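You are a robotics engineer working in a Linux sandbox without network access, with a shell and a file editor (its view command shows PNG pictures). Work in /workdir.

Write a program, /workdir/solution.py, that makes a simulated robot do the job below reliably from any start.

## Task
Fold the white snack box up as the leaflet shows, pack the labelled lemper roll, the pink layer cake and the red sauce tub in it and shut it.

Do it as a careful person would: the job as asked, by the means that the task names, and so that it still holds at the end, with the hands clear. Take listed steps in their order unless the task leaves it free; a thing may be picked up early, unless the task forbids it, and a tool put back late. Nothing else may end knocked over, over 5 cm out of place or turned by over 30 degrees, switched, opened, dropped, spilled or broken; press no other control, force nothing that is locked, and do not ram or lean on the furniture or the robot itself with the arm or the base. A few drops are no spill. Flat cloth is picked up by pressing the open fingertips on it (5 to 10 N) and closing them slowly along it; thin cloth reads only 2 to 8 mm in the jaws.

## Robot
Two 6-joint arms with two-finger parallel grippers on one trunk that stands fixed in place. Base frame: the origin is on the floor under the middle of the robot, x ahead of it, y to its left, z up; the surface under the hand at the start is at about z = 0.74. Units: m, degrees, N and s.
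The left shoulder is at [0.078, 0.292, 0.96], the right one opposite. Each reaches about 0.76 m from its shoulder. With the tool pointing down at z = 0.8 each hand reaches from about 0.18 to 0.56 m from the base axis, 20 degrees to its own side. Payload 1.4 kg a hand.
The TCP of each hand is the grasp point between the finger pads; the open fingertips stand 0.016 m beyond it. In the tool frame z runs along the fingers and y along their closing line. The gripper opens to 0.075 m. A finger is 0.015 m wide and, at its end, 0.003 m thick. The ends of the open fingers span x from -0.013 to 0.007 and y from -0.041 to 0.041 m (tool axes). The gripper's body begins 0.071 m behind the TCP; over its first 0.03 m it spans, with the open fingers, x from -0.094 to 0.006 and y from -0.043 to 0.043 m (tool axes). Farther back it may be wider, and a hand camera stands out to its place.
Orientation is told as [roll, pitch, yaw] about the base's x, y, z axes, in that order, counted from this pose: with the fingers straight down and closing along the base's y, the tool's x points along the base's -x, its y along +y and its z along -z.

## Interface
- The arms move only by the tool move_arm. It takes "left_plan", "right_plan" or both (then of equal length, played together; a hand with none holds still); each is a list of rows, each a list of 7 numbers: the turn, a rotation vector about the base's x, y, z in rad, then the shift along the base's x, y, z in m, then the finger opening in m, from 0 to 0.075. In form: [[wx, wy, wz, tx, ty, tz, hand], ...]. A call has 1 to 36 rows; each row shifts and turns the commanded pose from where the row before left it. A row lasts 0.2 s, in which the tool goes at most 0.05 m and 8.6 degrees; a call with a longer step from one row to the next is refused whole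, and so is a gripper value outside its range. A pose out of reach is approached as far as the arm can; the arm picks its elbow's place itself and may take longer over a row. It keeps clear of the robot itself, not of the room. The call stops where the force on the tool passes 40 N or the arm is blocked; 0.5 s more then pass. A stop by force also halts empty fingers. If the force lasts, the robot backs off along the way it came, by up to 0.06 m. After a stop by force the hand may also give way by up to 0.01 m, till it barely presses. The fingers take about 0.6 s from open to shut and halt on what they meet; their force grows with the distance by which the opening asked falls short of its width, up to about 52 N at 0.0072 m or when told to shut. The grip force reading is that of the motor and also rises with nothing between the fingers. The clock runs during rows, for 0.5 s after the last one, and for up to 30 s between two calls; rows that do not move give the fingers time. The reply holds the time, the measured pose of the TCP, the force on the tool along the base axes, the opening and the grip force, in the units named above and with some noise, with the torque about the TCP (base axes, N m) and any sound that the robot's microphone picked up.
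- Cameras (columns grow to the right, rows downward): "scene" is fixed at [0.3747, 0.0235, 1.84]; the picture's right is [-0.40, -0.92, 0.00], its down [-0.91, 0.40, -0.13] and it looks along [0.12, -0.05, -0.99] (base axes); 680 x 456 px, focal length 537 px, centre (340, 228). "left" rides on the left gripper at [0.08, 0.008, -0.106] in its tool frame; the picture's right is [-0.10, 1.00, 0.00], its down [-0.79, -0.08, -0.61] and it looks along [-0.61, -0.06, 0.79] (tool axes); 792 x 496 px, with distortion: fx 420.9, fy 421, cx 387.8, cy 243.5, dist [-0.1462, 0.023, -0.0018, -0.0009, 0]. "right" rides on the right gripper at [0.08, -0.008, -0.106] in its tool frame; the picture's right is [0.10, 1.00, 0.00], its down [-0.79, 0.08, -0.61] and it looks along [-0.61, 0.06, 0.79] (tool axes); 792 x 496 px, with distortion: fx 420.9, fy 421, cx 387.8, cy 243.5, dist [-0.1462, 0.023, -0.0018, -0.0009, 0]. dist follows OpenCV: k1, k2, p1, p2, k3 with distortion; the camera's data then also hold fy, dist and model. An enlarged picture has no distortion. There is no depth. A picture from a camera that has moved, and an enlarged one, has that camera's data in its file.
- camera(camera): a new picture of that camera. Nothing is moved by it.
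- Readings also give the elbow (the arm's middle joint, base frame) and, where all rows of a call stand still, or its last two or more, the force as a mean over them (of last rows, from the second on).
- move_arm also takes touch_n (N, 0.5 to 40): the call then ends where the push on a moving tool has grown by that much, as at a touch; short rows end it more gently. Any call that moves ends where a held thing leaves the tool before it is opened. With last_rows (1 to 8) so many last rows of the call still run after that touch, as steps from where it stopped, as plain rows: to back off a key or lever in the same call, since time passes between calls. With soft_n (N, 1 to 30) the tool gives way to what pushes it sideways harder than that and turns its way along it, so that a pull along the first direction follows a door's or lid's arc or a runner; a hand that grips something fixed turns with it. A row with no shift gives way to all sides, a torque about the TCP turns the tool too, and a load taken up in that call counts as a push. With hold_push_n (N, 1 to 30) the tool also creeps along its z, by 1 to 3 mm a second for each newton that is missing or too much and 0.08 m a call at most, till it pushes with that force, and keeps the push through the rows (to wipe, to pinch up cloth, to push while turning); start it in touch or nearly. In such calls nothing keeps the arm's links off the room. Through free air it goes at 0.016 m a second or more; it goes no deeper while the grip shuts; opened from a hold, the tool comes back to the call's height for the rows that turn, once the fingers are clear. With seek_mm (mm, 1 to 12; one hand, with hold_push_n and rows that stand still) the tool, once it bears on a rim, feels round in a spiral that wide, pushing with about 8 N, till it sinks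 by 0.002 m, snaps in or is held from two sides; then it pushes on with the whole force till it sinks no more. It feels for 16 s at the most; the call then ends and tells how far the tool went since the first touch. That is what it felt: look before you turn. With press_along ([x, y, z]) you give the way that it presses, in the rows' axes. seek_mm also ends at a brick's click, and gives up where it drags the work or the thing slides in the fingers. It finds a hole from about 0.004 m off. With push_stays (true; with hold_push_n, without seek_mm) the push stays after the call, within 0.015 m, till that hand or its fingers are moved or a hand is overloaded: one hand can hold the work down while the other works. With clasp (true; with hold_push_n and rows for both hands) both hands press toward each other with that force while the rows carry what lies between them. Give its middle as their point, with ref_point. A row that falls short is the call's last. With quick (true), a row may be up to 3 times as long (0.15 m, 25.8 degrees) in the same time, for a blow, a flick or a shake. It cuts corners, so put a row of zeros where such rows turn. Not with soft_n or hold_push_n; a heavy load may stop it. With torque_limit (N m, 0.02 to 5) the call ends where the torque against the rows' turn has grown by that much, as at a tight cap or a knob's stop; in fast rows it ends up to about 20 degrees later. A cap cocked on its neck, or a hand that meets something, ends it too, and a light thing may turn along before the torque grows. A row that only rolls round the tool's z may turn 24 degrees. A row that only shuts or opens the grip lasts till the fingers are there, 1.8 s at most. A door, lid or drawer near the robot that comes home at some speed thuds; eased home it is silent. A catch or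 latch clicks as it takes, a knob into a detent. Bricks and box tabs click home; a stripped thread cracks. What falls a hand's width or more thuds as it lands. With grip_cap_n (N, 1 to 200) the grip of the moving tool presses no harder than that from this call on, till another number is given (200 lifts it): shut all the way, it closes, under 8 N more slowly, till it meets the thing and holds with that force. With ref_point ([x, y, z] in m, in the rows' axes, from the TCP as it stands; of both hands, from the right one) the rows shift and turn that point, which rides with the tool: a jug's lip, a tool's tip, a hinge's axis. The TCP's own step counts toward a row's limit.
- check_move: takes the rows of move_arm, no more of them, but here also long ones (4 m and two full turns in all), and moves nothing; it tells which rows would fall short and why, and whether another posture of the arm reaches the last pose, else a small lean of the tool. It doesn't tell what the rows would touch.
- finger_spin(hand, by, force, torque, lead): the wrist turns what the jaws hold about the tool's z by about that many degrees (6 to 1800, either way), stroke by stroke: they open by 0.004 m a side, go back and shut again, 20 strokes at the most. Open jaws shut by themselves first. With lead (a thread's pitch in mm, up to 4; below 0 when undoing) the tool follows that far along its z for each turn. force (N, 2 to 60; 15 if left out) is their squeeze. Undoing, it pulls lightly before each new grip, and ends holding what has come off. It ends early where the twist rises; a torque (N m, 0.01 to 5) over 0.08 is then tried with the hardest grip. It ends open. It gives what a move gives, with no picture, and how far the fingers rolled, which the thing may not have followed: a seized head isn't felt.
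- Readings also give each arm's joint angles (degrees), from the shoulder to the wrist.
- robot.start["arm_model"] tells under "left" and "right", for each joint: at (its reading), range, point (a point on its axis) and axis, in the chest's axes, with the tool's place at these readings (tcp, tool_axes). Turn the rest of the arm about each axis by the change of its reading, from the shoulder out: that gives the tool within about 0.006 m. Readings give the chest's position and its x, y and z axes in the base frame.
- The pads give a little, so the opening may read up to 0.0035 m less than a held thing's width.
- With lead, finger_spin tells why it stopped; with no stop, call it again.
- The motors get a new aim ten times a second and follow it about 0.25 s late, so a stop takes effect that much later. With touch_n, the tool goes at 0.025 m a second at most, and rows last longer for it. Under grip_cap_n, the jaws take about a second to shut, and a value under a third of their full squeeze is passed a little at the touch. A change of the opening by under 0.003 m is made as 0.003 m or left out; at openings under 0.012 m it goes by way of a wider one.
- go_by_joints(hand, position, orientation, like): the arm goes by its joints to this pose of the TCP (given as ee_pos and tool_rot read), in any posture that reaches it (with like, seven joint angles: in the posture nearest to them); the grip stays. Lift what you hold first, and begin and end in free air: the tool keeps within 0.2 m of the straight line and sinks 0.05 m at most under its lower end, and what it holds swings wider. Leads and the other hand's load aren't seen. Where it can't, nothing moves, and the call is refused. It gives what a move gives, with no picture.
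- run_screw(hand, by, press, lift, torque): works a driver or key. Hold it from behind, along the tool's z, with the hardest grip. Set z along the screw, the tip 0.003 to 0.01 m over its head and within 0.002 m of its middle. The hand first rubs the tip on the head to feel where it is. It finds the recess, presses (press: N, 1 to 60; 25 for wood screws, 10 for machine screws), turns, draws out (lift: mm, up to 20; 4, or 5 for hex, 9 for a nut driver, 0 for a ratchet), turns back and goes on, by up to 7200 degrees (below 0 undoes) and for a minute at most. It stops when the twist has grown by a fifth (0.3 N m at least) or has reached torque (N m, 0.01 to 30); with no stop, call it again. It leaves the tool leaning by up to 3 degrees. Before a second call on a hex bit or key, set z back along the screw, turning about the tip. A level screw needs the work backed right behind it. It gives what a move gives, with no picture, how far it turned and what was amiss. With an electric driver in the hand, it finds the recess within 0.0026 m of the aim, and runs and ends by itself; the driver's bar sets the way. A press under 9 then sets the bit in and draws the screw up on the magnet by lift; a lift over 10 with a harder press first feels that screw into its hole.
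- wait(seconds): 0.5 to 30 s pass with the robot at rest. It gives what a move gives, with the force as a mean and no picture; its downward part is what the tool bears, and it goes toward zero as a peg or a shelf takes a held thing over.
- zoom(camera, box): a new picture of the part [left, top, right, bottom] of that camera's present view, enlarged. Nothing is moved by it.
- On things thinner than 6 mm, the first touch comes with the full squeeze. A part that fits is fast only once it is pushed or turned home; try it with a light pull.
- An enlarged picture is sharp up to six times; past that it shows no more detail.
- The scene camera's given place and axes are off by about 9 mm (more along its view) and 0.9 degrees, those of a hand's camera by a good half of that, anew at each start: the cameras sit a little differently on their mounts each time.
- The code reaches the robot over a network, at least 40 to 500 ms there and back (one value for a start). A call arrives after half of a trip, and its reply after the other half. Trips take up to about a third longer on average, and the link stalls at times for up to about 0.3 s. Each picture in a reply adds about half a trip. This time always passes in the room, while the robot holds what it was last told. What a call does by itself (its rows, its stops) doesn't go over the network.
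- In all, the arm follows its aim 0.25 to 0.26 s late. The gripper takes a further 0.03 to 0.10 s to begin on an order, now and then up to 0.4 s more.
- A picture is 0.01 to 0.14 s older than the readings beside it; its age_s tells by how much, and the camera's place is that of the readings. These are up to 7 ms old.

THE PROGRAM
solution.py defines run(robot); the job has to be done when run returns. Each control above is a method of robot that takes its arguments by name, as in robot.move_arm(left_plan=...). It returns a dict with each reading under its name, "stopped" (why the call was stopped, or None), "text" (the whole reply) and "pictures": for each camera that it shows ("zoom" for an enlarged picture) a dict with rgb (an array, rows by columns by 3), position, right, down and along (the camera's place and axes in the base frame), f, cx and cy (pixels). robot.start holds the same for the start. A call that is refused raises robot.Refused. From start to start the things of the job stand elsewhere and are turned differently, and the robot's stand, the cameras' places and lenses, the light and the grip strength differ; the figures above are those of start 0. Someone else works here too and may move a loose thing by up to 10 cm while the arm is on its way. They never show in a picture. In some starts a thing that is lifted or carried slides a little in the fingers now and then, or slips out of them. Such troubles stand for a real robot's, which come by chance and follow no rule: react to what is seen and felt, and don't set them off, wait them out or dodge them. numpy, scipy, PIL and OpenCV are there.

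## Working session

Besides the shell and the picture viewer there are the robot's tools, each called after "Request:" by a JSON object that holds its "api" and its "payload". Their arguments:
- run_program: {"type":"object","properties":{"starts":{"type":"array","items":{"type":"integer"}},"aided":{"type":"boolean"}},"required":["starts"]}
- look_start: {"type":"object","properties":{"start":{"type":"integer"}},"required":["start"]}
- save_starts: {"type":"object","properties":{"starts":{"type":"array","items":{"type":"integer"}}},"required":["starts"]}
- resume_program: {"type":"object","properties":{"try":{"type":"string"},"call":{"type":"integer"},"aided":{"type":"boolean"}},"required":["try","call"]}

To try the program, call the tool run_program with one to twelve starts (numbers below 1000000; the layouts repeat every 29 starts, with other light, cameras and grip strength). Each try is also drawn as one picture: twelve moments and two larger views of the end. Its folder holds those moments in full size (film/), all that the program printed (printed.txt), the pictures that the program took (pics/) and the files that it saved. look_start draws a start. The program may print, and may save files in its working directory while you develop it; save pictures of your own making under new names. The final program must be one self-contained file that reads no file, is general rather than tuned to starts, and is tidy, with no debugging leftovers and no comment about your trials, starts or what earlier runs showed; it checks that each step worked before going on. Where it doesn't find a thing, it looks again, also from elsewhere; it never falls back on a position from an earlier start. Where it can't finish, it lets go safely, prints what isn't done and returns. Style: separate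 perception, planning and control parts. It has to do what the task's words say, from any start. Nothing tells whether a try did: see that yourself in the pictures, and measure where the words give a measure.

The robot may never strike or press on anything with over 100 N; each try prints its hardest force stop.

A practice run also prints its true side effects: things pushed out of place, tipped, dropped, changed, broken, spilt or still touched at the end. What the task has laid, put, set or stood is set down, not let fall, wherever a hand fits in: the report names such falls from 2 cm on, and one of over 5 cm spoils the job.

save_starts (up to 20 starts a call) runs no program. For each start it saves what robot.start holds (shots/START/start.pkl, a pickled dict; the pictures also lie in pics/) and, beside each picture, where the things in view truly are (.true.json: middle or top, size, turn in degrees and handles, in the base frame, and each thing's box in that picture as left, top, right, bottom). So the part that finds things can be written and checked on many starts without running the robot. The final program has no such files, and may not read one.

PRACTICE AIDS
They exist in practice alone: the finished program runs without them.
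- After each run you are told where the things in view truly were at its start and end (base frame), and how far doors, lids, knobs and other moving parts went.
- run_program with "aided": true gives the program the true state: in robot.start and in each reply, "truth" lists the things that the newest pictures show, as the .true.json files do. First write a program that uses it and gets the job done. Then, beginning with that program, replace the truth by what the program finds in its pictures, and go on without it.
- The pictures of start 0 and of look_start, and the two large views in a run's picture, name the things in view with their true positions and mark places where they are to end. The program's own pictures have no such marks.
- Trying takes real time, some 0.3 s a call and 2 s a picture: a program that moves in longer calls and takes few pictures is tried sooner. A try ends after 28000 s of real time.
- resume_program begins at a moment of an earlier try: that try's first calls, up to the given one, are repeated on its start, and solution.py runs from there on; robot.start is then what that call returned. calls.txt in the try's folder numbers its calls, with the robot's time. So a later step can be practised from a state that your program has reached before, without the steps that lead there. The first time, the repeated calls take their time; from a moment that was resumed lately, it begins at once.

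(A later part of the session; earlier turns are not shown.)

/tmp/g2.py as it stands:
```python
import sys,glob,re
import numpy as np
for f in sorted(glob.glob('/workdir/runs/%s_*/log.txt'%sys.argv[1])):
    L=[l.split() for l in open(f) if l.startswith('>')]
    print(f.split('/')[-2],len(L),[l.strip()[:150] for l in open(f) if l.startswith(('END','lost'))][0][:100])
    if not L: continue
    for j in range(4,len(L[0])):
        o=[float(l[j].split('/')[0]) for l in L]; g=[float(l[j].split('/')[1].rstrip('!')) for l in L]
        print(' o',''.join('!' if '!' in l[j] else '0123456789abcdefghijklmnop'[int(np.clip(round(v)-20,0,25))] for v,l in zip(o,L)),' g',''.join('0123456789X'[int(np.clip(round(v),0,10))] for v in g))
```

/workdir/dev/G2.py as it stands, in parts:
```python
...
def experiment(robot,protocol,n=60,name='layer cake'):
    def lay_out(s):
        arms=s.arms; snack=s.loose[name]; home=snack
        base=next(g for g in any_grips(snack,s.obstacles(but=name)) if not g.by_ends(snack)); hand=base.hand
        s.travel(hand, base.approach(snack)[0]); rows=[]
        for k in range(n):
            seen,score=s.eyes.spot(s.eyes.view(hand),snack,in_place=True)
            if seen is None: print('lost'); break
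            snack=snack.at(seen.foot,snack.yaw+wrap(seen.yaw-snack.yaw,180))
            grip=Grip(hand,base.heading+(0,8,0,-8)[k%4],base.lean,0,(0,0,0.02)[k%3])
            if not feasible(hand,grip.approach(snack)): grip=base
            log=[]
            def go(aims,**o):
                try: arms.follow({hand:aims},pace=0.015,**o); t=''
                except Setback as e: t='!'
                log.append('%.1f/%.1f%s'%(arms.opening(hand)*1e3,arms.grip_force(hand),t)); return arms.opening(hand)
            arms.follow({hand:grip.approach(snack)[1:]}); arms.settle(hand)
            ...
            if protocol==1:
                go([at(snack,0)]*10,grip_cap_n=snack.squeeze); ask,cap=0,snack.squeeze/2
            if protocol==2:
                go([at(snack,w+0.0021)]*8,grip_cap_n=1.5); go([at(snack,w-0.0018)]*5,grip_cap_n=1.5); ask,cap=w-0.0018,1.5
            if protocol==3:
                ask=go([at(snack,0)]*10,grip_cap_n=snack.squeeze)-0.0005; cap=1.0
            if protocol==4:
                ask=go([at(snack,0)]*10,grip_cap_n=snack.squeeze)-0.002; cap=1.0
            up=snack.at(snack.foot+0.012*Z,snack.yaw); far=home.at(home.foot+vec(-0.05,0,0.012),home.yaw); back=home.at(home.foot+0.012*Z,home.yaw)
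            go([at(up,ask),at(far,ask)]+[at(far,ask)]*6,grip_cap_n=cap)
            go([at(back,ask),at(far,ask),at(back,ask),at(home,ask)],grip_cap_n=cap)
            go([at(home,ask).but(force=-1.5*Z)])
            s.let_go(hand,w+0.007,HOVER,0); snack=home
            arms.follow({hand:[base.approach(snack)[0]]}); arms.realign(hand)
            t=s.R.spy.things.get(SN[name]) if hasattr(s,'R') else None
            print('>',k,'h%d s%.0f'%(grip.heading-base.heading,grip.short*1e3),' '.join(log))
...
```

Request:
{"api": "run_program", "payload": {"starts": [4,33,62,91], "aided": true}}

```text
start 4: the program ran to its end; ended at 992 s after 566 calls; force stops 0; side effects: sb cake broken; picture: runs/140_start4/film.png
truly, at the start (base frame, m): white snack box middle [0.437, -0.146, 0.741], turned -152.0 degrees; labelled lemper roll middle [0.506, 0.13, 0.757], turned 96.0 degrees; white snack box inside top [0.439, -0.149, 0.743], turned -152.0 degrees; pink layer cake middle [0.65, 0.2, 0.751], turned -111.0 degrees; red sauce tub middle [0.35, -0.476, 0.753], turned -108.0 degrees; white snack box right wall top middle [0.29, -0.223, 0.741], turned to 0.0 degrees (shut 90.0, open 0.0); white snack box right outer wall middle [0.321, -0.207, 0.741], turned to 0.0 degrees (shut 90.0, open 0.0); white snack box right inner wall middle [0.259, -0.24, 0.741], turned to 0.0 degrees (shut 90.0, open 0.0); white snack box right back ear middle [0.372, -0.285, 0.741], turned to 0.0 degrees (shut 90.0, open 0.0); white snack box right front ear middle [0.286, -0.121, 0.741], turned to -0.0 degrees (shut 90.0, open 0.0); white snack box right lid wing middle [0.426, -0.363, 0.741], turned to 0.0 degrees (shut 90.0, open 0.0); white snack box back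 wall middle [0.481, -0.229, 0.741], turned to -0.0 degrees (shut 90.0, open 0.0); white snack box front wall middle [0.394, -0.063, 0.741], turned to 0.0 degrees (shut 90.0, open 0.0); white snack box lid middle [0.524, -0.311, 0.741], turned to -0.0 degrees (shut 90.0, open 0.0); white snack box left back ear middle [0.589, -0.171, 0.741], turned to 0.0 degrees (shut 90.0, open 0.0); white snack box tuck flap middle [0.566, -0.389, 0.741], turned to -0.0 degrees (shut 90.0, open 0.0)
truly, at the end (base frame, m): white snack box middle [0.437, -0.146, 0.741], turned -152.0 degrees; labelled lemper roll middle [0.506, 0.13, 0.757], turned 96.0 degrees; white snack box inside top [0.439, -0.149, 0.743], turned -152.0 degrees; pink layer cake middle [0.654, 0.192, 0.751], turned -119.0 degrees; red sauce tub middle [0.35, -0.476, 0.753], turned -108.0 degrees; white snack box right back ear middle [0.372, -0.285, 0.741], turned to 0.0 degrees (shut 90.0, open 0.0); white snack box right inner wall middle [0.259, -0.24, 0.741], turned to 0.0 degrees (shut 90.0, open 0.0); white snack box left front ear middle [0.502, -0.007, 0.741], turned to -0.0 degrees (shut 90.0, open 0.0); white snack box right lid wing middle [0.426, -0.363, 0.741], turned to 0.0 degrees (shut 90.0, open 0.0); white snack box right wall top middle [0.29, -0.223, 0.741], turned to 0.0 degrees (shut 90.0, open 0.0); white snack box left inner wall middle [0.616, -0.051, 0.741], turned to 0.0 degrees (shut 90.0, open 0.0); white snack box right outer wall middle [0.321, -0.207, 0.741], turned to 0.0 degrees (shut 90.0, open 0.0); white snack box left wall top middle [0.585, -0.068, 0.741], turned to 0.0 degrees (shut 90.0, open 0.0); white snack box left outer wall middle [0.553, -0.085, 0.741], turned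 to 0.0 degrees (shut 90.0, open 0.0); box leaflet middle [0.857, 0.002, 0.873], turned -93.0 degrees; white snack box lid middle [0.524, -0.311, 0.741], turned to -0.0 degrees (shut 90.0, open 0.0)
truly, parts that move: white snack box right wall top turns from 90 (shut) to 0 (open) degrees: 0 at the start, 0 to 0 on the way, 0 at the end; white snack box right outer wall turns from 90 (shut) to 0 (open) degrees: 0 at the start, 0 to 0 on the way, 0 at the end; white snack box right inner wall turns from 90 (shut) to 0 (open) degrees: 0 at the start, 0 to 0 on the way, 0 at the end; white snack box right back ear turns from 90 (shut) to 0 (open) degrees: 0 at the start, 0 to 0 on the way, 0 at the end; white snack box right front ear turns from 90 (shut) to 0 (open) degrees: -0 at the start, -0 to -0 on the way, -0 at the end; white snack box right lid wing turns from 90 (shut) to 0 (open) degrees: 0 at the start, 0 to 0 on the way, 0 at the end; white snack box back wall turns from 90 (shut) to 0 (open) degrees: -0 at the start, -0 to -0 on the way, -0 at the end; white snack box front wall turns from 90 (shut) to 0 (open) degrees: 0 at the start, 0 to 0 on the way, 0 at the end
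ok | setbacks 0 | lid=-0.0 flap=-0.0?

start 33: the program ran to its end; ended at 773 s after 453 calls; force stops 0; side effects: none; picture: runs/140_start33/film.png
truly, at the start (base frame, m): white snack box middle [0.437, -0.146, 0.741], turned -152.0 degrees; labelled lemper roll middle [0.506, 0.13, 0.757], turned 96.0 degrees; white snack box inside top [0.439, -0.149, 0.743], turned -152.0 degrees; pink layer cake middle [0.65, 0.2, 0.751], turned -111.0 degrees; red sauce tub middle [0.35, -0.476, 0.753], turned -108.0 degrees; white snack box right wall top middle [0.29, -0.223, 0.741], turned to 0.0 degrees (shut 90.0, open 0.0); white snack box right outer wall middle [0.321, -0.207, 0.741], turned to 0.0 degrees (shut 90.0, open 0.0); white snack box right inner wall middle [0.259, -0.24, 0.741], turned to 0.0 degrees (shut 90.0, open 0.0); white snack box right back ear middle [0.372, -0.285, 0.741], turned to 0.0 degrees (shut 90.0, open 0.0); white snack box right front ear middle [0.286, -0.121, 0.741], turned to -0.0 degrees (shut 90.0, open 0.0); white snack box back wall middle [0.481, -0.229, 0.741], turned to -0.0 degrees (shut 90.0, open 0.0); white snack box right lid wing middle [0.426, -0.363, 0.741], turned to 0.0 degrees (shut 90.0, open 0.0); white snack box front wall middle [0.394, -0.063, 0.741], turned to 0.0 degrees (shut 90.0, open 0.0); white snack box lid middle [0.524, -0.311, 0.741], turned to -0.0 degrees (shut 90.0, open 0.0); white snack box left back ear middle [0.589, -0.171, 0.741], turned to 0.0 degrees (shut 90.0, open 0.0); white snack box left outer wall middle [0.553, -0.085, 0.741], turned to 0.0 degrees (shut 90.0, open 0.0)
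truly, at the end (base frame, m): white snack box middle [0.437, -0.146, 0.741], turned -152.0 degrees; labelled lemper roll middle [0.506, 0.13, 0.757], turned 96.0 degrees; white snack box inside top [0.439, -0.149, 0.743], turned -152.0 degrees; pink layer cake middle [0.552, 0.217, 0.751], turned -118.0 degrees; red sauce tub middle [0.35, -0.476, 0.753], turned -108.0 degrees; white snack box right back ear middle [0.372, -0.285, 0.741], turned to 0.0 degrees (shut 90.0, open 0.0); white snack box left front ear middle [0.502, -0.007, 0.741], turned to -0.0 degrees (shut 90.0, open 0.0); white snack box right inner wall middle [0.259, -0.24, 0.741], turned to 0.0 degrees (shut 90.0, open 0.0); white snack box right lid wing middle [0.426, -0.363, 0.741], turned to 0.0 degrees (shut 90.0, open 0.0); white snack box right wall top middle [0.29, -0.223, 0.741], turned to 0.0 degrees (shut 90.0, open 0.0); white snack box left inner wall middle [0.616, -0.051, 0.741], turned to 0.0 degrees (shut 90.0, open 0.0); white snack box right outer wall middle [0.321, -0.207, 0.741], turned to 0.0 degrees (shut 90.0, open 0.0); white snack box left wall top middle [0.585, -0.068, 0.741], turned to 0.0 degrees (shut 90.0, open 0.0); white snack box left outer wall middle [0.553, -0.085, 0.741], turned to 0.0 degrees (shut 90.0, open 0.0); box leaflet middle [0.857, 0.002, 0.873], turned -93.0 degrees; white snack box lid middle [0.524, -0.311, 0.741], turned to -0.0 degrees (shut 90.0, open 0.0)
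truly, parts that move: white snack box right wall top turns from 90 (shut) to 0 (open) degrees: 0 at the start, 0 to 0 on the way, 0 at the end; white snack box right outer wall turns from 90 (shut) to 0 (open) degrees: 0 at the start, 0 to 0 on the way, 0 at the end; white snack box right inner wall turns from 90 (shut) to 0 (open) degrees: 0 at the start, 0 to 0 on the way, 0 at the end; white snack box right back ear turns from 90 (shut) to 0 (open) degrees: 0 at the start, 0 to 0 on the way, 0 at the end; white snack box right front ear turns from 90 (shut) to 0 (open) degrees: -0 at the start, -0 to -0 on the way, -0 at the end; white snack box back wall turns from 90 (shut) to 0 (open) degrees: -0 at the start, -0 to -0 on the way, -0 at the end; white snack box right lid wing turns from 90 (shut) to 0 (open) degrees: 0 at the start, 0 to 0 on the way, 0 at the end; white snack box front wall turns from 90 (shut) to 0 (open) degrees: 0 at the start, 0 to 0 on the way, 0 at the end
ok | setbacks 0 | lid=-0.0 flap=-0.0?

start 62: the program ran to its end; ended at 1068 s after 583 calls; force stops 0; side effects: none; picture: runs/140_start62/film.png
truly, at the start (base frame, m): white snack box middle [0.437, -0.146, 0.741], turned -152.0 degrees; labelled lemper roll middle [0.506, 0.13, 0.757], turned 96.0 degrees; white snack box inside top [0.439, -0.149, 0.743], turned -152.0 degrees; pink layer cake middle [0.65, 0.2, 0.751], turned -111.0 degrees; red sauce tub middle [0.35, -0.476, 0.753], turned -108.0 degrees; white snack box right outer wall middle [0.321, -0.207, 0.741], turned to 0.0 degrees (shut 90.0, open 0.0); white snack box right wall top middle [0.29, -0.223, 0.741], turned to 0.0 degrees (shut 90.0, open 0.0); white snack box right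 front ear middle [0.286, -0.121, 0.741], turned to -0.0 degrees (shut 90.0, open 0.0); white snack box right back ear middle [0.372, -0.285, 0.741], turned to 0.0 degrees (shut 90.0, open 0.0); white snack box right inner wall middle [0.259, -0.24, 0.741], turned to 0.0 degrees (shut 90.0, open 0.0); white snack box front wall middle [0.394, -0.063, 0.741], turned to 0.0 degrees (shut 90.0, open 0.0); white snack box back wall middle [0.481, -0.229, 0.741], turned to -0.0 degrees (shut 90.0, open 0.0); white snack box right lid wing middle [0.426, -0.363, 0.741], turned to 0.0 degrees (shut 90.0, open 0.0); white snack box lid middle [0.524, -0.311, 0.741], turned to -0.0 degrees (shut 90.0, open 0.0); white snack box left outer wall middle [0.553, -0.085, 0.741], turned to 0.0 degrees (shut 90.0, open 0.0); white snack box left front ear middle [0.502, -0.007, 0.741], turned to -0.0 degrees (shut 90.0, open 0.0)
truly, at the end (base frame, m): white snack box middle [0.437, -0.146, 0.741], turned -152.0 degrees; labelled lemper roll middle [0.506, 0.13, 0.757], turned 96.0 degrees; white snack box inside top [0.439, -0.149, 0.743], turned -152.0 degrees; pink layer cake middle [0.589, 0.195, 0.751], turned -119.0 degrees; red sauce tub middle [0.35, -0.476, 0.753], turned -108.0 degrees; white snack box right back ear middle [0.372, -0.285, 0.741], turned to 0.0 degrees (shut 90.0, open 0.0); white snack box right inner wall middle [0.259, -0.24, 0.741], turned to 0.0 degrees (shut 90.0, open 0.0); white snack box left front ear middle [0.502, -0.007, 0.741], turned to -0.0 degrees (shut 90.0, open 0.0); white snack box right lid wing middle [0.426, -0.363, 0.741], turned to 0.0 degrees (shut 90.0, open 0.0); white snack box right wall top middle [0.29, -0.223, 0.741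], turned to 0.0 degrees (shut 90.0, open 0.0); white snack box left inner wall middle [0.616, -0.051, 0.741], turned to 0.0 degrees (shut 90.0, open 0.0); white snack box right outer wall middle [0.321, -0.207, 0.741], turned to 0.0 degrees (shut 90.0, open 0.0); white snack box left wall top middle [0.585, -0.068, 0.741], turned to 0.0 degrees (shut 90.0, open 0.0); white snack box left outer wall middle [0.553, -0.085, 0.741], turned to 0.0 degrees (shut 90.0, open 0.0); box leaflet middle [0.857, 0.002, 0.873], turned -93.0 degrees; white snack box lid middle [0.524, -0.311, 0.741], turned to -0.0 degrees (shut 90.0, open 0.0)
truly, parts that move: white snack box right outer wall turns from 90 (shut) to 0 (open) degrees: 0 at the start, 0 to 0 on the way, 0 at the end; white snack box right wall top turns from 90 (shut) to 0 (open) degrees: 0 at the start, 0 to 0 on the way, 0 at the end; white snack box right front ear turns from 90 (shut) to 0 (open) degrees: -0 at the start, -0 to -0 on the way, -0 at the end; white snack box right back ear turns from 90 (shut) to 0 (open) degrees: 0 at the start, 0 to 0 on the way, 0 at the end; white snack box right inner wall turns from 90 (shut) to 0 (open) degrees: 0 at the start, 0 to 0 on the way, 0 at the end; white snack box front wall turns from 90 (shut) to 0 (open) degrees: 0 at the start, 0 to 0 on the way, 0 at the end; white snack box back wall turns from 90 (shut) to 0 (open) degrees: -0 at the start, -0 to -0 on the way, -0 at the end; white snack box right lid wing turns from 90 (shut) to 0 (open) degrees: 0 at the start, 0 to 0 on the way, 0 at the end
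ok | setbacks 0 | lid=-0.0 flap=-0.0?

start 91: the program ran to its end; ended at 1125 s after 576 calls; force stops 0; side effects: sb cake broken; picture: runs/140_start91/film.png
truly, at the start (base frame, m): white snack box middle [0.437, -0.146, 0.741], turned -152.0 degrees; labelled lemper roll middle [0.506, 0.13, 0.757], turned 96.0 degrees; white snack box inside top [0.439, -0.149, 0.743], turned -152.0 degrees; pink layer cake middle [0.65, 0.2, 0.751], turned -111.0 degrees; red sauce tub middle [0.35, -0.476, 0.753], turned -108.0 degrees; white snack box right wall top middle [0.29, -0.223, 0.741], turned to 0.0 degrees (shut 90.0, open 0.0); white snack box right outer wall middle [0.321, -0.207, 0.741], turned to 0.0 degrees (shut 90.0, open 0.0); white snack box right inner wall middle [0.259, -0.24, 0.741], turned to 0.0 degrees (shut 90.0, open 0.0); white snack box right back ear middle [0.372, -0.285, 0.741], turned to 0.0 degrees (shut 90.0, open 0.0); white snack box right front ear middle [0.286, -0.121, 0.741], turned to -0.0 degrees (shut 90.0, open 0.0); white snack box right lid wing middle [0.426, -0.363, 0.741], turned to 0.0 degrees (shut 90.0, open 0.0); white snack box back wall middle [0.481, -0.229, 0.741], turned to -0.0 degrees (shut 90.0, open 0.0); white snack box front wall middle [0.394, -0.063, 0.741], turned to 0.0 degrees (shut 90.0, open 0.0); white snack box lid middle [0.524, -0.311, 0.741], turned to -0.0 degrees (shut 90.0, open 0.0); white snack box left back ear middle [0.589, -0.171, 0.741], turned to 0.0 degrees (shut 90.0, open 0.0); white snack box left outer wall middle [0.553, -0.085, 0.741], turned to 0.0 degrees (shut 90.0, open 0.0)
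truly, at the end (base frame, m): white snack box middle [0.437, -0.146, 0.741], turned -152.0 degrees; labelled lemper roll middle [0.506, 0.13, 0.757], turned 96.0 degrees; white snack box inside top [0.439, -0.149, 0.743], turned -152.0 degrees; pink layer cake middle [0.666, 0.19, 0.751], turned -110.0 degrees; red sauce tub middle [0.35, -0.476, 0.753], turned -108.0 degrees; white snack box right back ear middle [0.372, -0.285, 0.741], turned to 0.0 degrees (shut 90.0, open 0.0); white snack box right inner wall middle [0.259, -0.24, 0.741], turned to 0.0 degrees (shut 90.0, open 0.0); white snack box left front ear middle [0.502, -0.007, 0.741], turned to -0.0 degrees (shut 90.0, open 0.0); white snack box right lid wing middle [0.426, -0.363, 0.741], turned to 0.0 degrees (shut 90.0, open 0.0); white snack box right wall top middle [0.29, -0.223, 0.741], turned to 0.0 degrees (shut 90.0, open 0.0); white snack box left inner wall middle [0.616, -0.051, 0.741], turned to 0.0 degrees (shut 90.0, open 0.0); white snack box right outer wall middle [0.321, -0.207, 0.741], turned to 0.0 degrees (shut 90.0, open 0.0); white snack box left wall top middle [0.585, -0.068, 0.741], turned to 0.0 degrees (shut 90.0, open 0.0); white snack box left outer wall middle [0.553, -0.085, 0.741], turned to 0.0 degrees (shut 90.0, open 0.0); box leaflet middle [0.857, 0.002, 0.873], turned -93.0 degrees; white snack box lid middle [0.524, -0.311, 0.741], turned to -0.0 degrees (shut 90.0, open 0.0)
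truly, parts that move: white snack box right wall top turns from 90 (shut) to 0 (open) degrees: 0 at the start, 0 to 0 on the way, 0 at the end; white snack box right outer wall turns from 90 (shut) to 0 (open) degrees: 0 at the start, 0 to 0 on the way, 0 at the end; white snack box right inner wall turns from 90 (shut) to 0 (open) degrees: 0 at the start, 0 to 0 on the way, 0 at the end; white snack box right back ear turns from 90 (shut) to 0 (open) degrees: 0 at the start, 0 to 0 on the way, 0 at the end; white snack box right front ear turns from 90 (shut) to 0 (open) degrees: -0 at the start, -0 to -0 on the way, -0 at the end; white snack box right lid wing turns from 90 (shut) to 0 (open) degrees: 0 at the start, 0 to 0 on the way, 0 at the end; white snack box back wall turns from 90 (shut) to 0 (open) degrees: -0 at the start, -0 to -0 on the way, -0 at the end; white snack box front wall turns from 90 (shut) to 0 (open) degrees: 0 at the start, 0 to 0 on the way, 0 at the end
ok | setbacks 0 | lid=-0.0 flap=-0.0?
```

```bash
cd /workdir && python3 /tmp/g2.py 140; for s in 4 33 62 91; do grep '^>' runs/140_start$s/log.txt | head -6; done
```

```text
140_start33 42 lost
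 o highhfiiefffdghhhechdeeefcehfehhhedfehheeh  g 000000000000000000000000000000000000000000
 o acbb8989a9aabb8bbb9bb88a99bb9abb8aa9bb8bbb  g 120002110000000000000110030010001001001000
 o acbb8999a9aabb999b98b98a99bb9abb8aa9bb8bbb  g 120011330300003330110320030030031001000000
 o acbb8899a9aabb999b98b99a99b89ab88aa8bb88bb  g 220000230100001320010130020030000001000000
 o aabb8889a9aabb989b98b89a988c9ab88aa8bbb8bb  g 200010110000001110010130010130010001002000
140_start4 60 END ok |
 o bcccbccbb6b578a669bac66bbbbc66786768768587ab8b75876b569666b6  g 222022021303920235000430000044904X53531201001023022024032502
 o bccab8cb2655687660445565655565555555756557556575576556766656  g 22133322X323332220452212232322222232122222323222322322233242
 o bccab8cb4655687660336565655565555555756557556565576556766656  g 222234215223322230663332322322232222222333323212232232222232
 o bcaab8cb4665687660435565555565655555766557555565576556765656  g 12X324216333312330652422232322332222232223222213232222212232
140_start62 60 END ok |
 o cbccbc9dccc999899b98aa9b99bbd9bbc8999ac9bcc9c99bb9b9bc7bcc9b  g 321322700003352341336950330002010342320604020651040300200030
 o bbbcbc8ccb9988888898988c9989c9a998899a989ba9989a9889cc7c9c9b  g 132330200403222220322230330203011222330210110210130200202020
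 o bbbbbc8cccc988888898988c9989c9c9a8899a989b99c89ac8b99c7cac98  g 031120200002223220322230330202020232120220030110020300103020
 o bbbbbc8cca9998889898988c9889c9b9988999989b99989a8899cc7c9c98  g 031220200002332230231240221103420322210220020120031300200010
140_start91 60 END ok |
 o cccacebcccccccbccccccdccaccccccccabcccccaccbcccbcccccc68cc6c  g 32133721020140112023X004313057324411224541213831000000320030
 o 89999cb9a99889999a999ca8ac998ac98a8a9c88aa999a99aa989a66a86a  g 532330332224523332232224323242334252324422333230002100230130
 o 89999ca9a9988a999a999ca8ac9a8ab98a8a9c88aa999a99aa889a66a96a  g 432240232334433232332224233242234352325322333331000000330030
 o 89999ca9a9988a999a999ca8aa998ab98a8a9888aa999a99aa889a66a86a  g 533230122324523233332224213243135253355422333230001000330030
> 0 h0 s0 31.4/1.6 31.4/2.1 31.4/2.0 31.2/1.4
> 1 h8 s0 31.7/2.5 31.7/2.4 31.7/2.1 31.7/1.6
> 2 h0 s20 31.7/1.8 31.7/1.2 31.7/1.5 30.2/13.5
> 3 h-8 s0 32.2/0.1 29.5/2.6 29.8/2.3 29.5/2.6
> 4 h0 s0 31.2/1.9 31.2/2.6 31.4/2.7 31.2/2.4
> 5 h8 s20 31.7/2.3 28.1/3.1 27.8/3.6 28.1/3.8
> 0 h0 s0 36.9/0.1 30.0/1.3 30.0/1.4 30.0/1.5 30.4/2.1
> 1 h8 s0 38.0/0.0 31.9/2.1 31.9/1.9 31.5/1.7 29.6/0.1
> 2 h0 s20 36.5/0.0 30.8/0.1 30.8/0.0 30.8/0.2 30.8/0.0
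> 3 h-8 s0 36.9/0.0 30.8/0.0 30.8/0.1 30.8/0.3 30.8/0.1
> 4 h0 s0 36.9/0.1 28.5/0.3 28.5/0.6 28.5/0.5 28.5/0.8
> 5 h8 s20 34.6/0.0 28.9/1.6 28.9/0.9 28.5/0.1 28.5/0.0
> 0 h0 s0 31.6/2.8 30.9/0.7 30.8/0.1 30.8/0.0
> 1 h8 s0 31.4/2.3 31.4/2.7 31.4/2.6 31.2/2.6
> 2 h0 s20 32.1/1.2 31.1/2.5 30.9/1.1 30.8/1.1
> 3 h-8 s0 31.6/2.7 31.5/2.9 31.2/1.3 31.4/1.8
> 4 h0 s0 31.1/2.4 30.9/2.7 31.1/2.5 30.9/1.7
> 5 h8 s20 32.5/1.8 31.6/0.0 31.6/0.0 31.6/0.2
> 0 h0 s0 31.6/2.9 28.1/5.1 27.9/4.3 28.1/4.7
> 1 h8 s0 31.5/1.9 28.7/3.0 28.7/3.1 28.7/3.3
> 2 h0 s20 31.8/0.6 29.2/2.5 29.2/2.4 29.2/2.9
> 3 h-8 s0 29.6/3.3 29.2/2.7 29.2/2.0 29.4/2.5
> 4 h0 s0 31.8/3.2 29.1/3.2 29.1/3.8 29.1/2.9
> 5 h8 s20 33.8/7.3 32.0/0.0 32.0/0.1 32.0/0.0
```

```bash
cd /workdir && python3 - <<'EOF'
s=open('dev/G2.py').read()
s=s.replace("""            up=snack""","""            if protocol==5:
                go([at(snack,0)]*10,grip_cap_n=snack.squeeze); ask=w-(0.0015 if 'cake' in name else 0.003); cap=snack.squeeze/2
            up=snack""")
s=s.replace("""            snack=snack.at(seen.foot,""","""            print('@',k,int(np.linalg.norm(seen.foot-snack.foot)*1e3))
            snack=snack.at(seen.foot,""")
open('dev/G2.py','w').write(s)
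s=open('/tmp/g2.py').read()
s+="""    print(' d',''.join('0123456789X'[min(int(l.split()[2])//5,10)] for l in open(f) if l.startswith('@'))[1:])\n"""
open('/tmp/g2.py','w').write(s)
EOF
cat > solution.py <<'EOF'
import sys,os; sys.path.insert(0,'/workdir/dev')
from G2 import *
def run(robot):
    start=int(os.getcwd().split('start')[-1])
    experiment(robot,1 if start==75 else 5,36,'layer cake' if start%29==4 else 'lemper roll')
EOF
```

```text
(no output)
```

Request:
{"api": "run_program", "payload": {"starts": [4,33,46,75], "aided": true}}

```text
start 4: the program ran to its end; ended at 570 s after 322 calls; force stops 0; side effects: none; picture: runs/141_start4/film.png
truly, at the start (base frame, m): white snack box middle [0.437, -0.146, 0.741], turned -152.0 degrees; labelled lemper roll middle [0.506, 0.13, 0.757], turned 96.0 degrees; white snack box inside top [0.439, -0.149, 0.743], turned -152.0 degrees; pink layer cake middle [0.65, 0.2, 0.751], turned -111.0 degrees; red sauce tub middle [0.35, -0.476, 0.753], turned -108.0 degrees; white snack box right wall top middle [0.29, -0.223, 0.741], turned to 0.0 degrees (shut 90.0, open 0.0); white snack box right outer wall middle [0.321, -0.207, 0.741], turned to 0.0 degrees (shut 90.0, open 0.0); white snack box right inner wall middle [0.259, -0.24, 0.741], turned to 0.0 degrees (shut 90.0, open 0.0); white snack box right back ear middle [0.372, -0.285, 0.741], turned to 0.0 degrees (shut 90.0, open 0.0); white snack box right front ear middle [0.286, -0.121, 0.741], turned to -0.0 degrees (shut 90.0, open 0.0); white snack box right lid wing middle [0.426, -0.363, 0.741], turned to 0.0 degrees (shut 90.0, open 0.0); white snack box back wall middle [0.481, -0.229, 0.741], turned to -0.0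 degrees (shut 90.0, open 0.0); white snack box front wall middle [0.394, -0.063, 0.741], turned to 0.0 degrees (shut 90.0, open 0.0); white snack box lid middle [0.524, -0.311, 0.741], turned to -0.0 degrees (shut 90.0, open 0.0); white snack box left back ear middle [0.589, -0.171, 0.741], turned to 0.0 degrees (shut 90.0, open 0.0); white snack box tuck flap middle [0.566, -0.389, 0.741], turned to -0.0 degrees (shut 90.0, open 0.0)
truly, at the end (base frame, m): white snack box middle [0.437, -0.146, 0.741], turned -152.0 degrees; labelled lemper roll middle [0.506, 0.13, 0.757], turned 96.0 degrees; white snack box inside top [0.439, -0.149, 0.743], turned -152.0 degrees; pink layer cake middle [0.559, 0.223, 0.751], turned -126.0 degrees; red sauce tub middle [0.35, -0.476, 0.753], turned -108.0 degrees; white snack box right back ear middle [0.372, -0.285, 0.741], turned to 0.0 degrees (shut 90.0, open 0.0); white snack box right inner wall middle [0.259, -0.24, 0.741], turned to 0.0 degrees (shut 90.0, open 0.0); white snack box left front ear middle [0.502, -0.007, 0.741], turned to -0.0 degrees (shut 90.0, open 0.0); white snack box right lid wing middle [0.426, -0.363, 0.741], turned to 0.0 degrees (shut 90.0, open 0.0); white snack box right wall top middle [0.29, -0.223, 0.741], turned to 0.0 degrees (shut 90.0, open 0.0); white snack box left inner wall middle [0.616, -0.051, 0.741], turned to 0.0 degrees (shut 90.0, open 0.0); white snack box right outer wall middle [0.321, -0.207, 0.741], turned to 0.0 degrees (shut 90.0, open 0.0); white snack box left wall top middle [0.585, -0.068, 0.741], turned to 0.0 degrees (shut 90.0, open 0.0); white snack box left outer wall middle [0.553, -0.085, 0.741], turned to 0.0 degrees (shut 90.0, open 0.0); box leaflet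 middle [0.857, 0.002, 0.873], turned -93.0 degrees; white snack box lid middle [0.524, -0.311, 0.741], turned to -0.0 degrees (shut 90.0, open 0.0)
truly, parts that move: white snack box right wall top turns from 90 (shut) to 0 (open) degrees: 0 at the start, 0 to 0 on the way, 0 at the end; white snack box right outer wall turns from 90 (shut) to 0 (open) degrees: 0 at the start, 0 to 0 on the way, 0 at the end; white snack box right inner wall turns from 90 (shut) to 0 (open) degrees: 0 at the start, 0 to 0 on the way, 0 at the end; white snack box right back ear turns from 90 (shut) to 0 (open) degrees: 0 at the start, 0 to 0 on the way, 0 at the end; white snack box right front ear turns from 90 (shut) to 0 (open) degrees: -0 at the start, -0 to -0 on the way, -0 at the end; white snack box right lid wing turns from 90 (shut) to 0 (open) degrees: 0 at the start, 0 to 0 on the way, 0 at the end; white snack box back wall turns from 90 (shut) to 0 (open) degrees: -0 at the start, -0 to -0 on the way, -0 at the end; white snack box front wall turns from 90 (shut) to 0 (open) degrees: 0 at the start, 0 to 0 on the way, 0 at the end
ok | setbacks 0 | lid=-0.0 flap=-0.0?

start 33: the program ran to its end; ended at 623 s after 354 calls; force stops 0; side effects: none; picture: runs/141_start33/film.png
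truly, at the start (base frame, m): white snack box middle [0.437, -0.146, 0.741], turned -152.0 degrees; labelled lemper roll middle [0.506, 0.13, 0.757], turned 96.0 degrees; white snack box inside top [0.439, -0.149, 0.743], turned -152.0 degrees; pink layer cake middle [0.65, 0.2, 0.751], turned -111.0 degrees; red sauce tub middle [0.35, -0.476, 0.753], turned -108.0 degrees; white snack box right wall top middle [0.29, -0.223, 0.741], turned to 0.0 degrees (shut 90.0, open 0.0); white snack box right outer wall middle [0.321, -0.207, 0.741], turned to 0.0 degrees (shut 90.0, open 0.0); white snack box right inner wall middle [0.259, -0.24, 0.741], turned to 0.0 degrees (shut 90.0, open 0.0); white snack box right back ear middle [0.372, -0.285, 0.741], turned to 0.0 degrees (shut 90.0, open 0.0); white snack box right front ear middle [0.286, -0.121, 0.741], turned to -0.0 degrees (shut 90.0, open 0.0); white snack box back wall middle [0.481, -0.229, 0.741], turned to -0.0 degrees (shut 90.0, open 0.0); white snack box right lid wing middle [0.426, -0.363, 0.741], turned to 0.0 degrees (shut 90.0, open 0.0); white snack box front wall middle [0.394, -0.063, 0.741], turned to 0.0 degrees (shut 90.0, open 0.0); white snack box lid middle [0.524, -0.311, 0.741], turned to -0.0 degrees (shut 90.0, open 0.0); white snack box left back ear middle [0.589, -0.171, 0.741], turned to 0.0 degrees (shut 90.0, open 0.0); white snack box left outer wall middle [0.553, -0.085, 0.741], turned to 0.0 degrees (shut 90.0, open 0.0)
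truly, at the end (base frame, m): white snack box middle [0.437, -0.146, 0.741], turned -152.0 degrees; labelled lemper roll middle [0.506, 0.13, 0.757], turned 96.0 degrees; white snack box inside top [0.439, -0.149, 0.743], turned -152.0 degrees; pink layer cake middle [0.664, 0.191, 0.751], turned -112.0 degrees; red sauce tub middle [0.35, -0.476, 0.753], turned -108.0 degrees; white snack box right back ear middle [0.372, -0.285, 0.741], turned to 0.0 degrees (shut 90.0, open 0.0); white snack box right inner wall middle [0.259, -0.24, 0.741], turned to 0.0 degrees (shut 90.0, open 0.0); white snack box right lid wing middle [0.426, -0.363, 0.741], turned to 0.0 degrees (shut 90.0, open 0.0); white snack box left front ear middle [0.502, -0.007, 0.741], turned to -0.0 degrees (shut 90.0, open 0.0); white snack box right wall top middle [0.29, -0.223, 0.741], turned to 0.0 degrees (shut 90.0, open 0.0); white snack box right outer wall middle [0.321, -0.207, 0.741], turned to 0.0 degrees (shut 90.0, open 0.0); white snack box left inner wall middle [0.616, -0.051, 0.741], turned to 0.0 degrees (shut 90.0, open 0.0); white snack box left wall top middle [0.585, -0.068, 0.741], turned to 0.0 degrees (shut 90.0, open 0.0); white snack box left outer wall middle [0.553, -0.085, 0.741], turned to 0.0 degrees (shut 90.0, open 0.0); box leaflet middle [0.857, 0.002, 0.873], turned -93.0 degrees; white snack box lid middle [0.524, -0.311, 0.741], turned to -0.0 degrees (shut 90.0, open 0.0)
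truly, parts that move: white snack box right wall top turns from 90 (shut) to 0 (open) degrees: 0 at the start, 0 to 0 on the way, 0 at the end; white snack box right outer wall turns from 90 (shut) to 0 (open) degrees: 0 at the start, 0 to 0 on the way, 0 at the end; white snack box right inner wall turns from 90 (shut) to 0 (open) degrees: 0 at the start, 0 to 0 on the way, 0 at the end; white snack box right back ear turns from 90 (shut) to 0 (open) degrees: 0 at the start, 0 to 0 on the way, 0 at the end; white snack box right front ear turns from 90 (shut) to 0 (open) degrees: -0 at the start, -0 to -0 on the way, -0 at the end; white snack box back wall turns from 90 (shut) to 0 (open) degrees: -0 at the start, -0 to -0 on the way, -0 at the end; white snack box right lid wing turns from 90 (shut) to 0 (open) degrees: 0 at the start, 0 to 0 on the way, 0 at the end; white snack box front wall turns from 90 (shut) to 0 (open) degrees: 0 at the start, 0 to 0 on the way, 0 at the end
ok | setbacks 0 | lid=-0.0 flap=-0.0?

start 46: the program ran to its end; ended at 691 s after 319 calls; force stops 0; side effects: sb roll broken; picture: runs/141_start46/film.png
truly, at the start (base frame, m): white snack box middle [0.577, -0.238, 0.741], turned 130.0 degrees; labelled lemper roll middle [0.681, 0.054, 0.757], turned 83.0 degrees; white snack box inside top [0.574, -0.24, 0.743], turned 130.0 degrees; pink layer cake middle [0.43, 0.071, 0.751], turned -123.0 degrees; red sauce tub middle [0.403, -0.547, 0.753], turned -168.0 degrees; white snack box right lid wing middle [0.362, -0.273, 0.741], turned to 0.0 degrees (shut 90.0, open 0.0); white snack box right back ear middle [0.427, -0.203, 0.741], turned to 0.0 degrees (shut 90.0, open 0.0); white snack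 box lid middle [0.434, -0.358, 0.741], turned to -0.0 degrees (shut 90.0, open 0.0); white snack box tuck flap middle [0.366, -0.415, 0.741], turned to -0.0 degrees (shut 90.0, open 0.0); white snack box back wall middle [0.505, -0.298, 0.741], turned to -0.0 degrees (shut 90.0, open 0.0); white snack box right wall top middle [0.47, -0.11, 0.741], turned to 0.0 degrees (shut 90.0, open 0.0); white snack box right inner wall middle [0.447, -0.083, 0.741], turned to 0.0 degrees (shut 90.0, open 0.0); white snack box right outer wall middle [0.493, -0.137, 0.741], turned to 0.0 degrees (shut 90.0, open 0.0); white snack box left lid wing middle [0.505, -0.443, 0.741], turned to 0.0 degrees (shut 90.0, open 0.0); white snack box right front ear middle [0.569, -0.084, 0.741], turned to -0.0 degrees (shut 90.0, open 0.0); white snack box left back ear middle [0.585, -0.391, 0.741], turned to 0.0 degrees (shut 90.0, open 0.0)
truly, at the end (base frame, m): white snack box middle [0.577, -0.238, 0.741], turned 130.0 degrees; labelled lemper roll middle [0.723, 0.046, 0.757], turned 80.0 degrees; white snack box inside top [0.574, -0.24, 0.743], turned 130.0 degrees; pink layer cake middle [0.43, 0.071, 0.751], turned -123.0 degrees; red sauce tub middle [0.403, -0.547, 0.753], turned -168.0 degrees; white snack box right front ear middle [0.569, -0.084, 0.741], turned to -0.0 degrees (shut 90.0, open 0.0); white snack box tuck flap middle [0.366, -0.415, 0.741], turned to -0.0 degrees (shut 90.0, open 0.0); white snack box front wall middle [0.649, -0.178, 0.741], turned to 0.0 degrees (shut 90.0, open 0.0); white snack box right lid wing middle [0.362, -0.273, 0.741], turned to 0.0 degrees (shut 90.0, open 0.0); white snack box lid middle [0.434, -0.358, 0.741], turned to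 -0.0 degrees (shut 90.0, open 0.0); white snack box right wall top middle [0.47, -0.11, 0.741], turned to 0.0 degrees (shut 90.0, open 0.0); white snack box right outer wall middle [0.493, -0.137, 0.741], turned to 0.0 degrees (shut 90.0, open 0.0); white snack box right inner wall middle [0.447, -0.083, 0.741], turned to 0.0 degrees (shut 90.0, open 0.0); box leaflet middle [0.898, -0.15, 0.873], turned -90.0 degrees; white snack box left lid wing middle [0.505, -0.443, 0.741], turned to 0.0 degrees (shut 90.0, open 0.0); white snack box left front ear middle [0.727, -0.272, 0.741], turned to -0.0 degrees (shut 90.0, open 0.0)
truly, parts that move: white snack box right lid wing turns from 90 (shut) to 0 (open) degrees: 0 at the start, 0 to 0 on the way, 0 at the end; white snack box right back ear turns from 90 (shut) to 0 (open) degrees: 0 at the start, 0 to 0 on the way, 0 at the end; white snack box lid turns from 90 (shut) to 0 (open) degrees: -0 at the start, -0 to -0 on the way, -0 at the end; white snack box tuck flap turns from 90 (shut) to 0 (open) degrees: -0 at the start, -0 to -0 on the way, -0 at the end; white snack box back wall turns from 90 (shut) to 0 (open) degrees: -0 at the start, -0 to -0 on the way, -0 at the end; white snack box right wall top turns from 90 (shut) to 0 (open) degrees: 0 at the start, 0 to 0 on the way, 0 at the end; white snack box right inner wall turns from 90 (shut) to 0 (open) degrees: 0 at the start, 0 to 0 on the way, 0 at the end; white snack box right outer wall turns from 90 (shut) to 0 (open) degrees: 0 at the start, 0 to 0 on the way, 0 at the end
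FAILED in 1 lay the blank out at call 317: Setback('a pose is out of reach of the left hand') | setbacks 4 | lid=-0.0 flap=-0.0

start 75: the program ran to its end; ended at 675 s after 352 calls; force stops 0; side effects: none; picture: runs/141_start75/film.png
truly, at the start (base frame, m): white snack box middle [0.577, -0.238, 0.741], turned 130.0 degrees; labelled lemper roll middle [0.681, 0.054, 0.757], turned 83.0 degrees; white snack box inside top [0.574, -0.24, 0.743], turned 130.0 degrees; pink layer cake middle [0.43, 0.071, 0.751], turned -123.0 degrees; red sauce tub middle [0.403, -0.547, 0.753], turned -168.0 degrees; white snack box right lid wing middle [0.362, -0.273, 0.741], turned to 0.0 degrees (shut 90.0, open 0.0); white snack box lid middle [0.434, -0.358, 0.741], turned to -0.0 degrees (shut 90.0, open 0.0); white snack box tuck flap middle [0.366, -0.415, 0.741], turned to -0.0 degrees (shut 90.0, open 0.0); white snack box right back ear middle [0.427, -0.203, 0.741], turned to 0.0 degrees (shut 90.0, open 0.0); white snack box back wall middle [0.505, -0.298, 0.741], turned to -0.0 degrees (shut 90.0, open 0.0); white snack box left lid wing middle [0.505, -0.443, 0.741], turned to 0.0 degrees (shut 90.0, open 0.0); white snack box right outer wall middle [0.493, -0.137, 0.741], turned to 0.0 degrees (shut 90.0, open 0.0); white snack box left back ear middle [0.585, -0.391, 0.741], turned to 0.0 degrees (shut 90.0, open 0.0); white snack box right wall top middle [0.47, -0.11, 0.741], turned to 0.0 degrees (shut 90.0, open 0.0); white snack box right inner wall middle [0.447, -0.083, 0.741], turned to 0.0 degrees (shut 90.0, open 0.0); white snack box left outer wall middle [0.661, -0.338, 0.741], turned to 0.0 degrees (shut 90.0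, open 0.0)
truly, at the end (base frame, m): white snack box middle [0.577, -0.238, 0.741], turned 130.0 degrees; labelled lemper roll middle [0.684, 0.045, 0.757], turned 75.0 degrees; white snack box inside top [0.574, -0.24, 0.743], turned 130.0 degrees; pink layer cake middle [0.43, 0.071, 0.751], turned -123.0 degrees; red sauce tub middle [0.403, -0.547, 0.753], turned -168.0 degrees; white snack box right front ear middle [0.569, -0.084, 0.741], turned to -0.0 degrees (shut 90.0, open 0.0); white snack box tuck flap middle [0.366, -0.415, 0.741], turned to -0.0 degrees (shut 90.0, open 0.0); white snack box right inner wall middle [0.447, -0.083, 0.741], turned to 0.0 degrees (shut 90.0, open 0.0); white snack box right wall top middle [0.47, -0.11, 0.741], turned to 0.0 degrees (shut 90.0, open 0.0); white snack box front wall middle [0.649, -0.178, 0.741], turned to 0.0 degrees (shut 90.0, open 0.0); white snack box right outer wall middle [0.493, -0.137, 0.741], turned to 0.0 degrees (shut 90.0, open 0.0); white snack box right lid wing middle [0.362, -0.273, 0.741], turned to 0.0 degrees (shut 90.0, open 0.0); white snack box lid middle [0.434, -0.358, 0.741], turned to -0.0 degrees (shut 90.0, open 0.0); white snack box left lid wing middle [0.505, -0.443, 0.741], turned to 0.0 degrees (shut 90.0, open 0.0); white snack box right back ear middle [0.427, -0.203, 0.741], turned to 0.0 degrees (shut 90.0, open 0.0); white snack box back wall middle [0.505, -0.298, 0.741], turned to -0.0 degrees (shut 90.0, open 0.0)
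truly, parts that move: white snack box right lid wing turns from 90 (shut) to 0 (open) degrees: 0 at the start, 0 to 0 on the way, 0 at the end; white snack box lid turns from 90 (shut) to 0 (open) degrees: -0 at the start, -0 to -0 on the way, -0 at the end; white snack box tuck flap turns from 90 (shut) to 0 (open) degrees: -0 at the start, -0 to -0 on the way, -0 at the end; white snack box right back ear turns from 90 (shut) to 0 (open) degrees: 0 at the start, 0 to 0 on the way, 0 at the end; white snack box back wall turns from 90 (shut) to 0 (open) degrees: -0 at the start, -0 to -0 on the way, -0 at the end; white snack box left lid wing turns from 90 (shut) to 0 (open) degrees: 0 at the start, 0 to 0 on the way, 0 at the end; white snack box right outer wall turns from 90 (shut) to 0 (open) degrees: 0 at the start, 0 to 0 on the way, 0 at the end; white snack box left back ear turns from 90 (shut) to 0 (open) degrees: 0 at the start, 0 to 0 on the way, 0 at the end
ok | setbacks 0 | lid=-0.0 flap=-0.0
```

```bash
cd /workdir && python3 /tmp/g2.py 141; for s in 4 33 46 75; do grep '^>' runs/141_start$s/log.txt | head -4; done
```

```text
141_start33 36 END ok |
 o c99e8cbe8dbbb8cb8bbb9bc98bc8cb78cb8b  g 436020003000020012000003400300440030
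 o a98c9a9bba8bbb9c9a9ba999b99b98bb99bb  g 130300000000303010000220011000002100
 o a9ab9a9bba8b9b999a9ba999b99b99bb99bb  g 230110000000002100000220010012003000
 o a9ab9a9bbabb9b999a9ba999b9cb99bb99bb  g 220010000000001110100220000011001100
 d 00214316XXXX451333357008X09X05XX135
141_start4 33 lost
 o ccbcbccbccbacac9ba9b899b98699b87b  g 024336215224351325402251329430330
 o 99bbbbc9bcbab999c999899b99a988bbb  g 232231322332123232120210210000000
 o a9bbbbc9bcbab999c998899b98a98abbb  g 221232221222233231200010200000000
 o 99bbbbb9bcbaba99b998b99b9ba88abbb  g 231121121221233202200110200000000
 d 00100002000110110057X03305XXXXXX
141_start46 29 END FAILED in 1 lay the blank out at call 317: Setback('a pose is out of reach of the left hand') |
 o igijgiiigjkiijieiicfechcdcdie  g 9325326752X829052523020304200
 o dggegfeeggeefegdfffffffgfffgf  g 21221233112323332000000000000
 o dggegfeeggedfegdfffffffgfffgf  g 32121123112223131000000000000
 o dggegfeeggedfegdfffffffgfffgf  g 31133133122323032000000000000
 d 100000000001000003777887877888878
141_start75 36 END ok |
 o jhghiifffhfjffhihiihijiihigihiigiihj  g 034225X3983X431322122112314514240332
 o dfcffecfdffefgffeffffgfefffffefcefec  g 424233422233232222233123222223152134
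 o dfcffecfdffeffffeffffgfefffffefcefec  g 324223423223212221223222212122143124
 o dfcffecfdffeffefeffffgfefffffefcefec  g 444333433133222222222212221212252124
 d 00000000000000000001000000000000001
> 0 h0 s0 32.2/0.1 29.3/1.8 29.5/1.6 29.3/1.9
> 1 h8 s0 31.7/1.5 29.0/2.9 29.0/2.4 29.0/3.0
> 2 h0 s20 31.4/3.7 31.2/2.4 31.0/1.1 30.7/0.7
> 3 h-8 s0 31.7/3.0 31.2/2.0 31.2/2.2 31.0/1.3
> 0 h0 s0 31.5/3.6 30.4/1.4 30.4/2.0 30.4/1.7
> 1 h8 s0 29.3/2.8 29.3/3.4 29.3/2.9 28.9/2.2
> 2 h0 s20 29.3/5.5 28.5/0.0 30.4/0.0 30.4/0.1
> 3 h-8 s0 34.2/0.0 31.5/2.9 31.2/0.7 30.8/0.0
> 0 h0 s0 37.6/8.9 33.4/2.4 33.3/2.8 33.4/3.0
> 1 h8 s0 36.0/2.6 35.5/1.3 35.5/1.5 35.5/1.1
> 2 h0 s20 38.5/1.8 35.8/2.2 35.5/1.2 35.5/1.1
> 3 h-8 s0 38.7/5.0 34.2/2.2 34.0/2.0 34.2/2.6
> 0 h0 s0 38.9/0.1 32.8/3.6 32.8/3.3 32.8/3.8
> 1 h8 s0 37.4/3.0 34.6/1.9 34.6/2.1 34.6/3.7
> 2 h0 s20 36.0/3.6 32.4/3.9 32.4/4.1 32.4/4.2
> 3 h-8 s0 37.4/2.1 34.6/2.4 34.6/2.4 34.6/3.1
```

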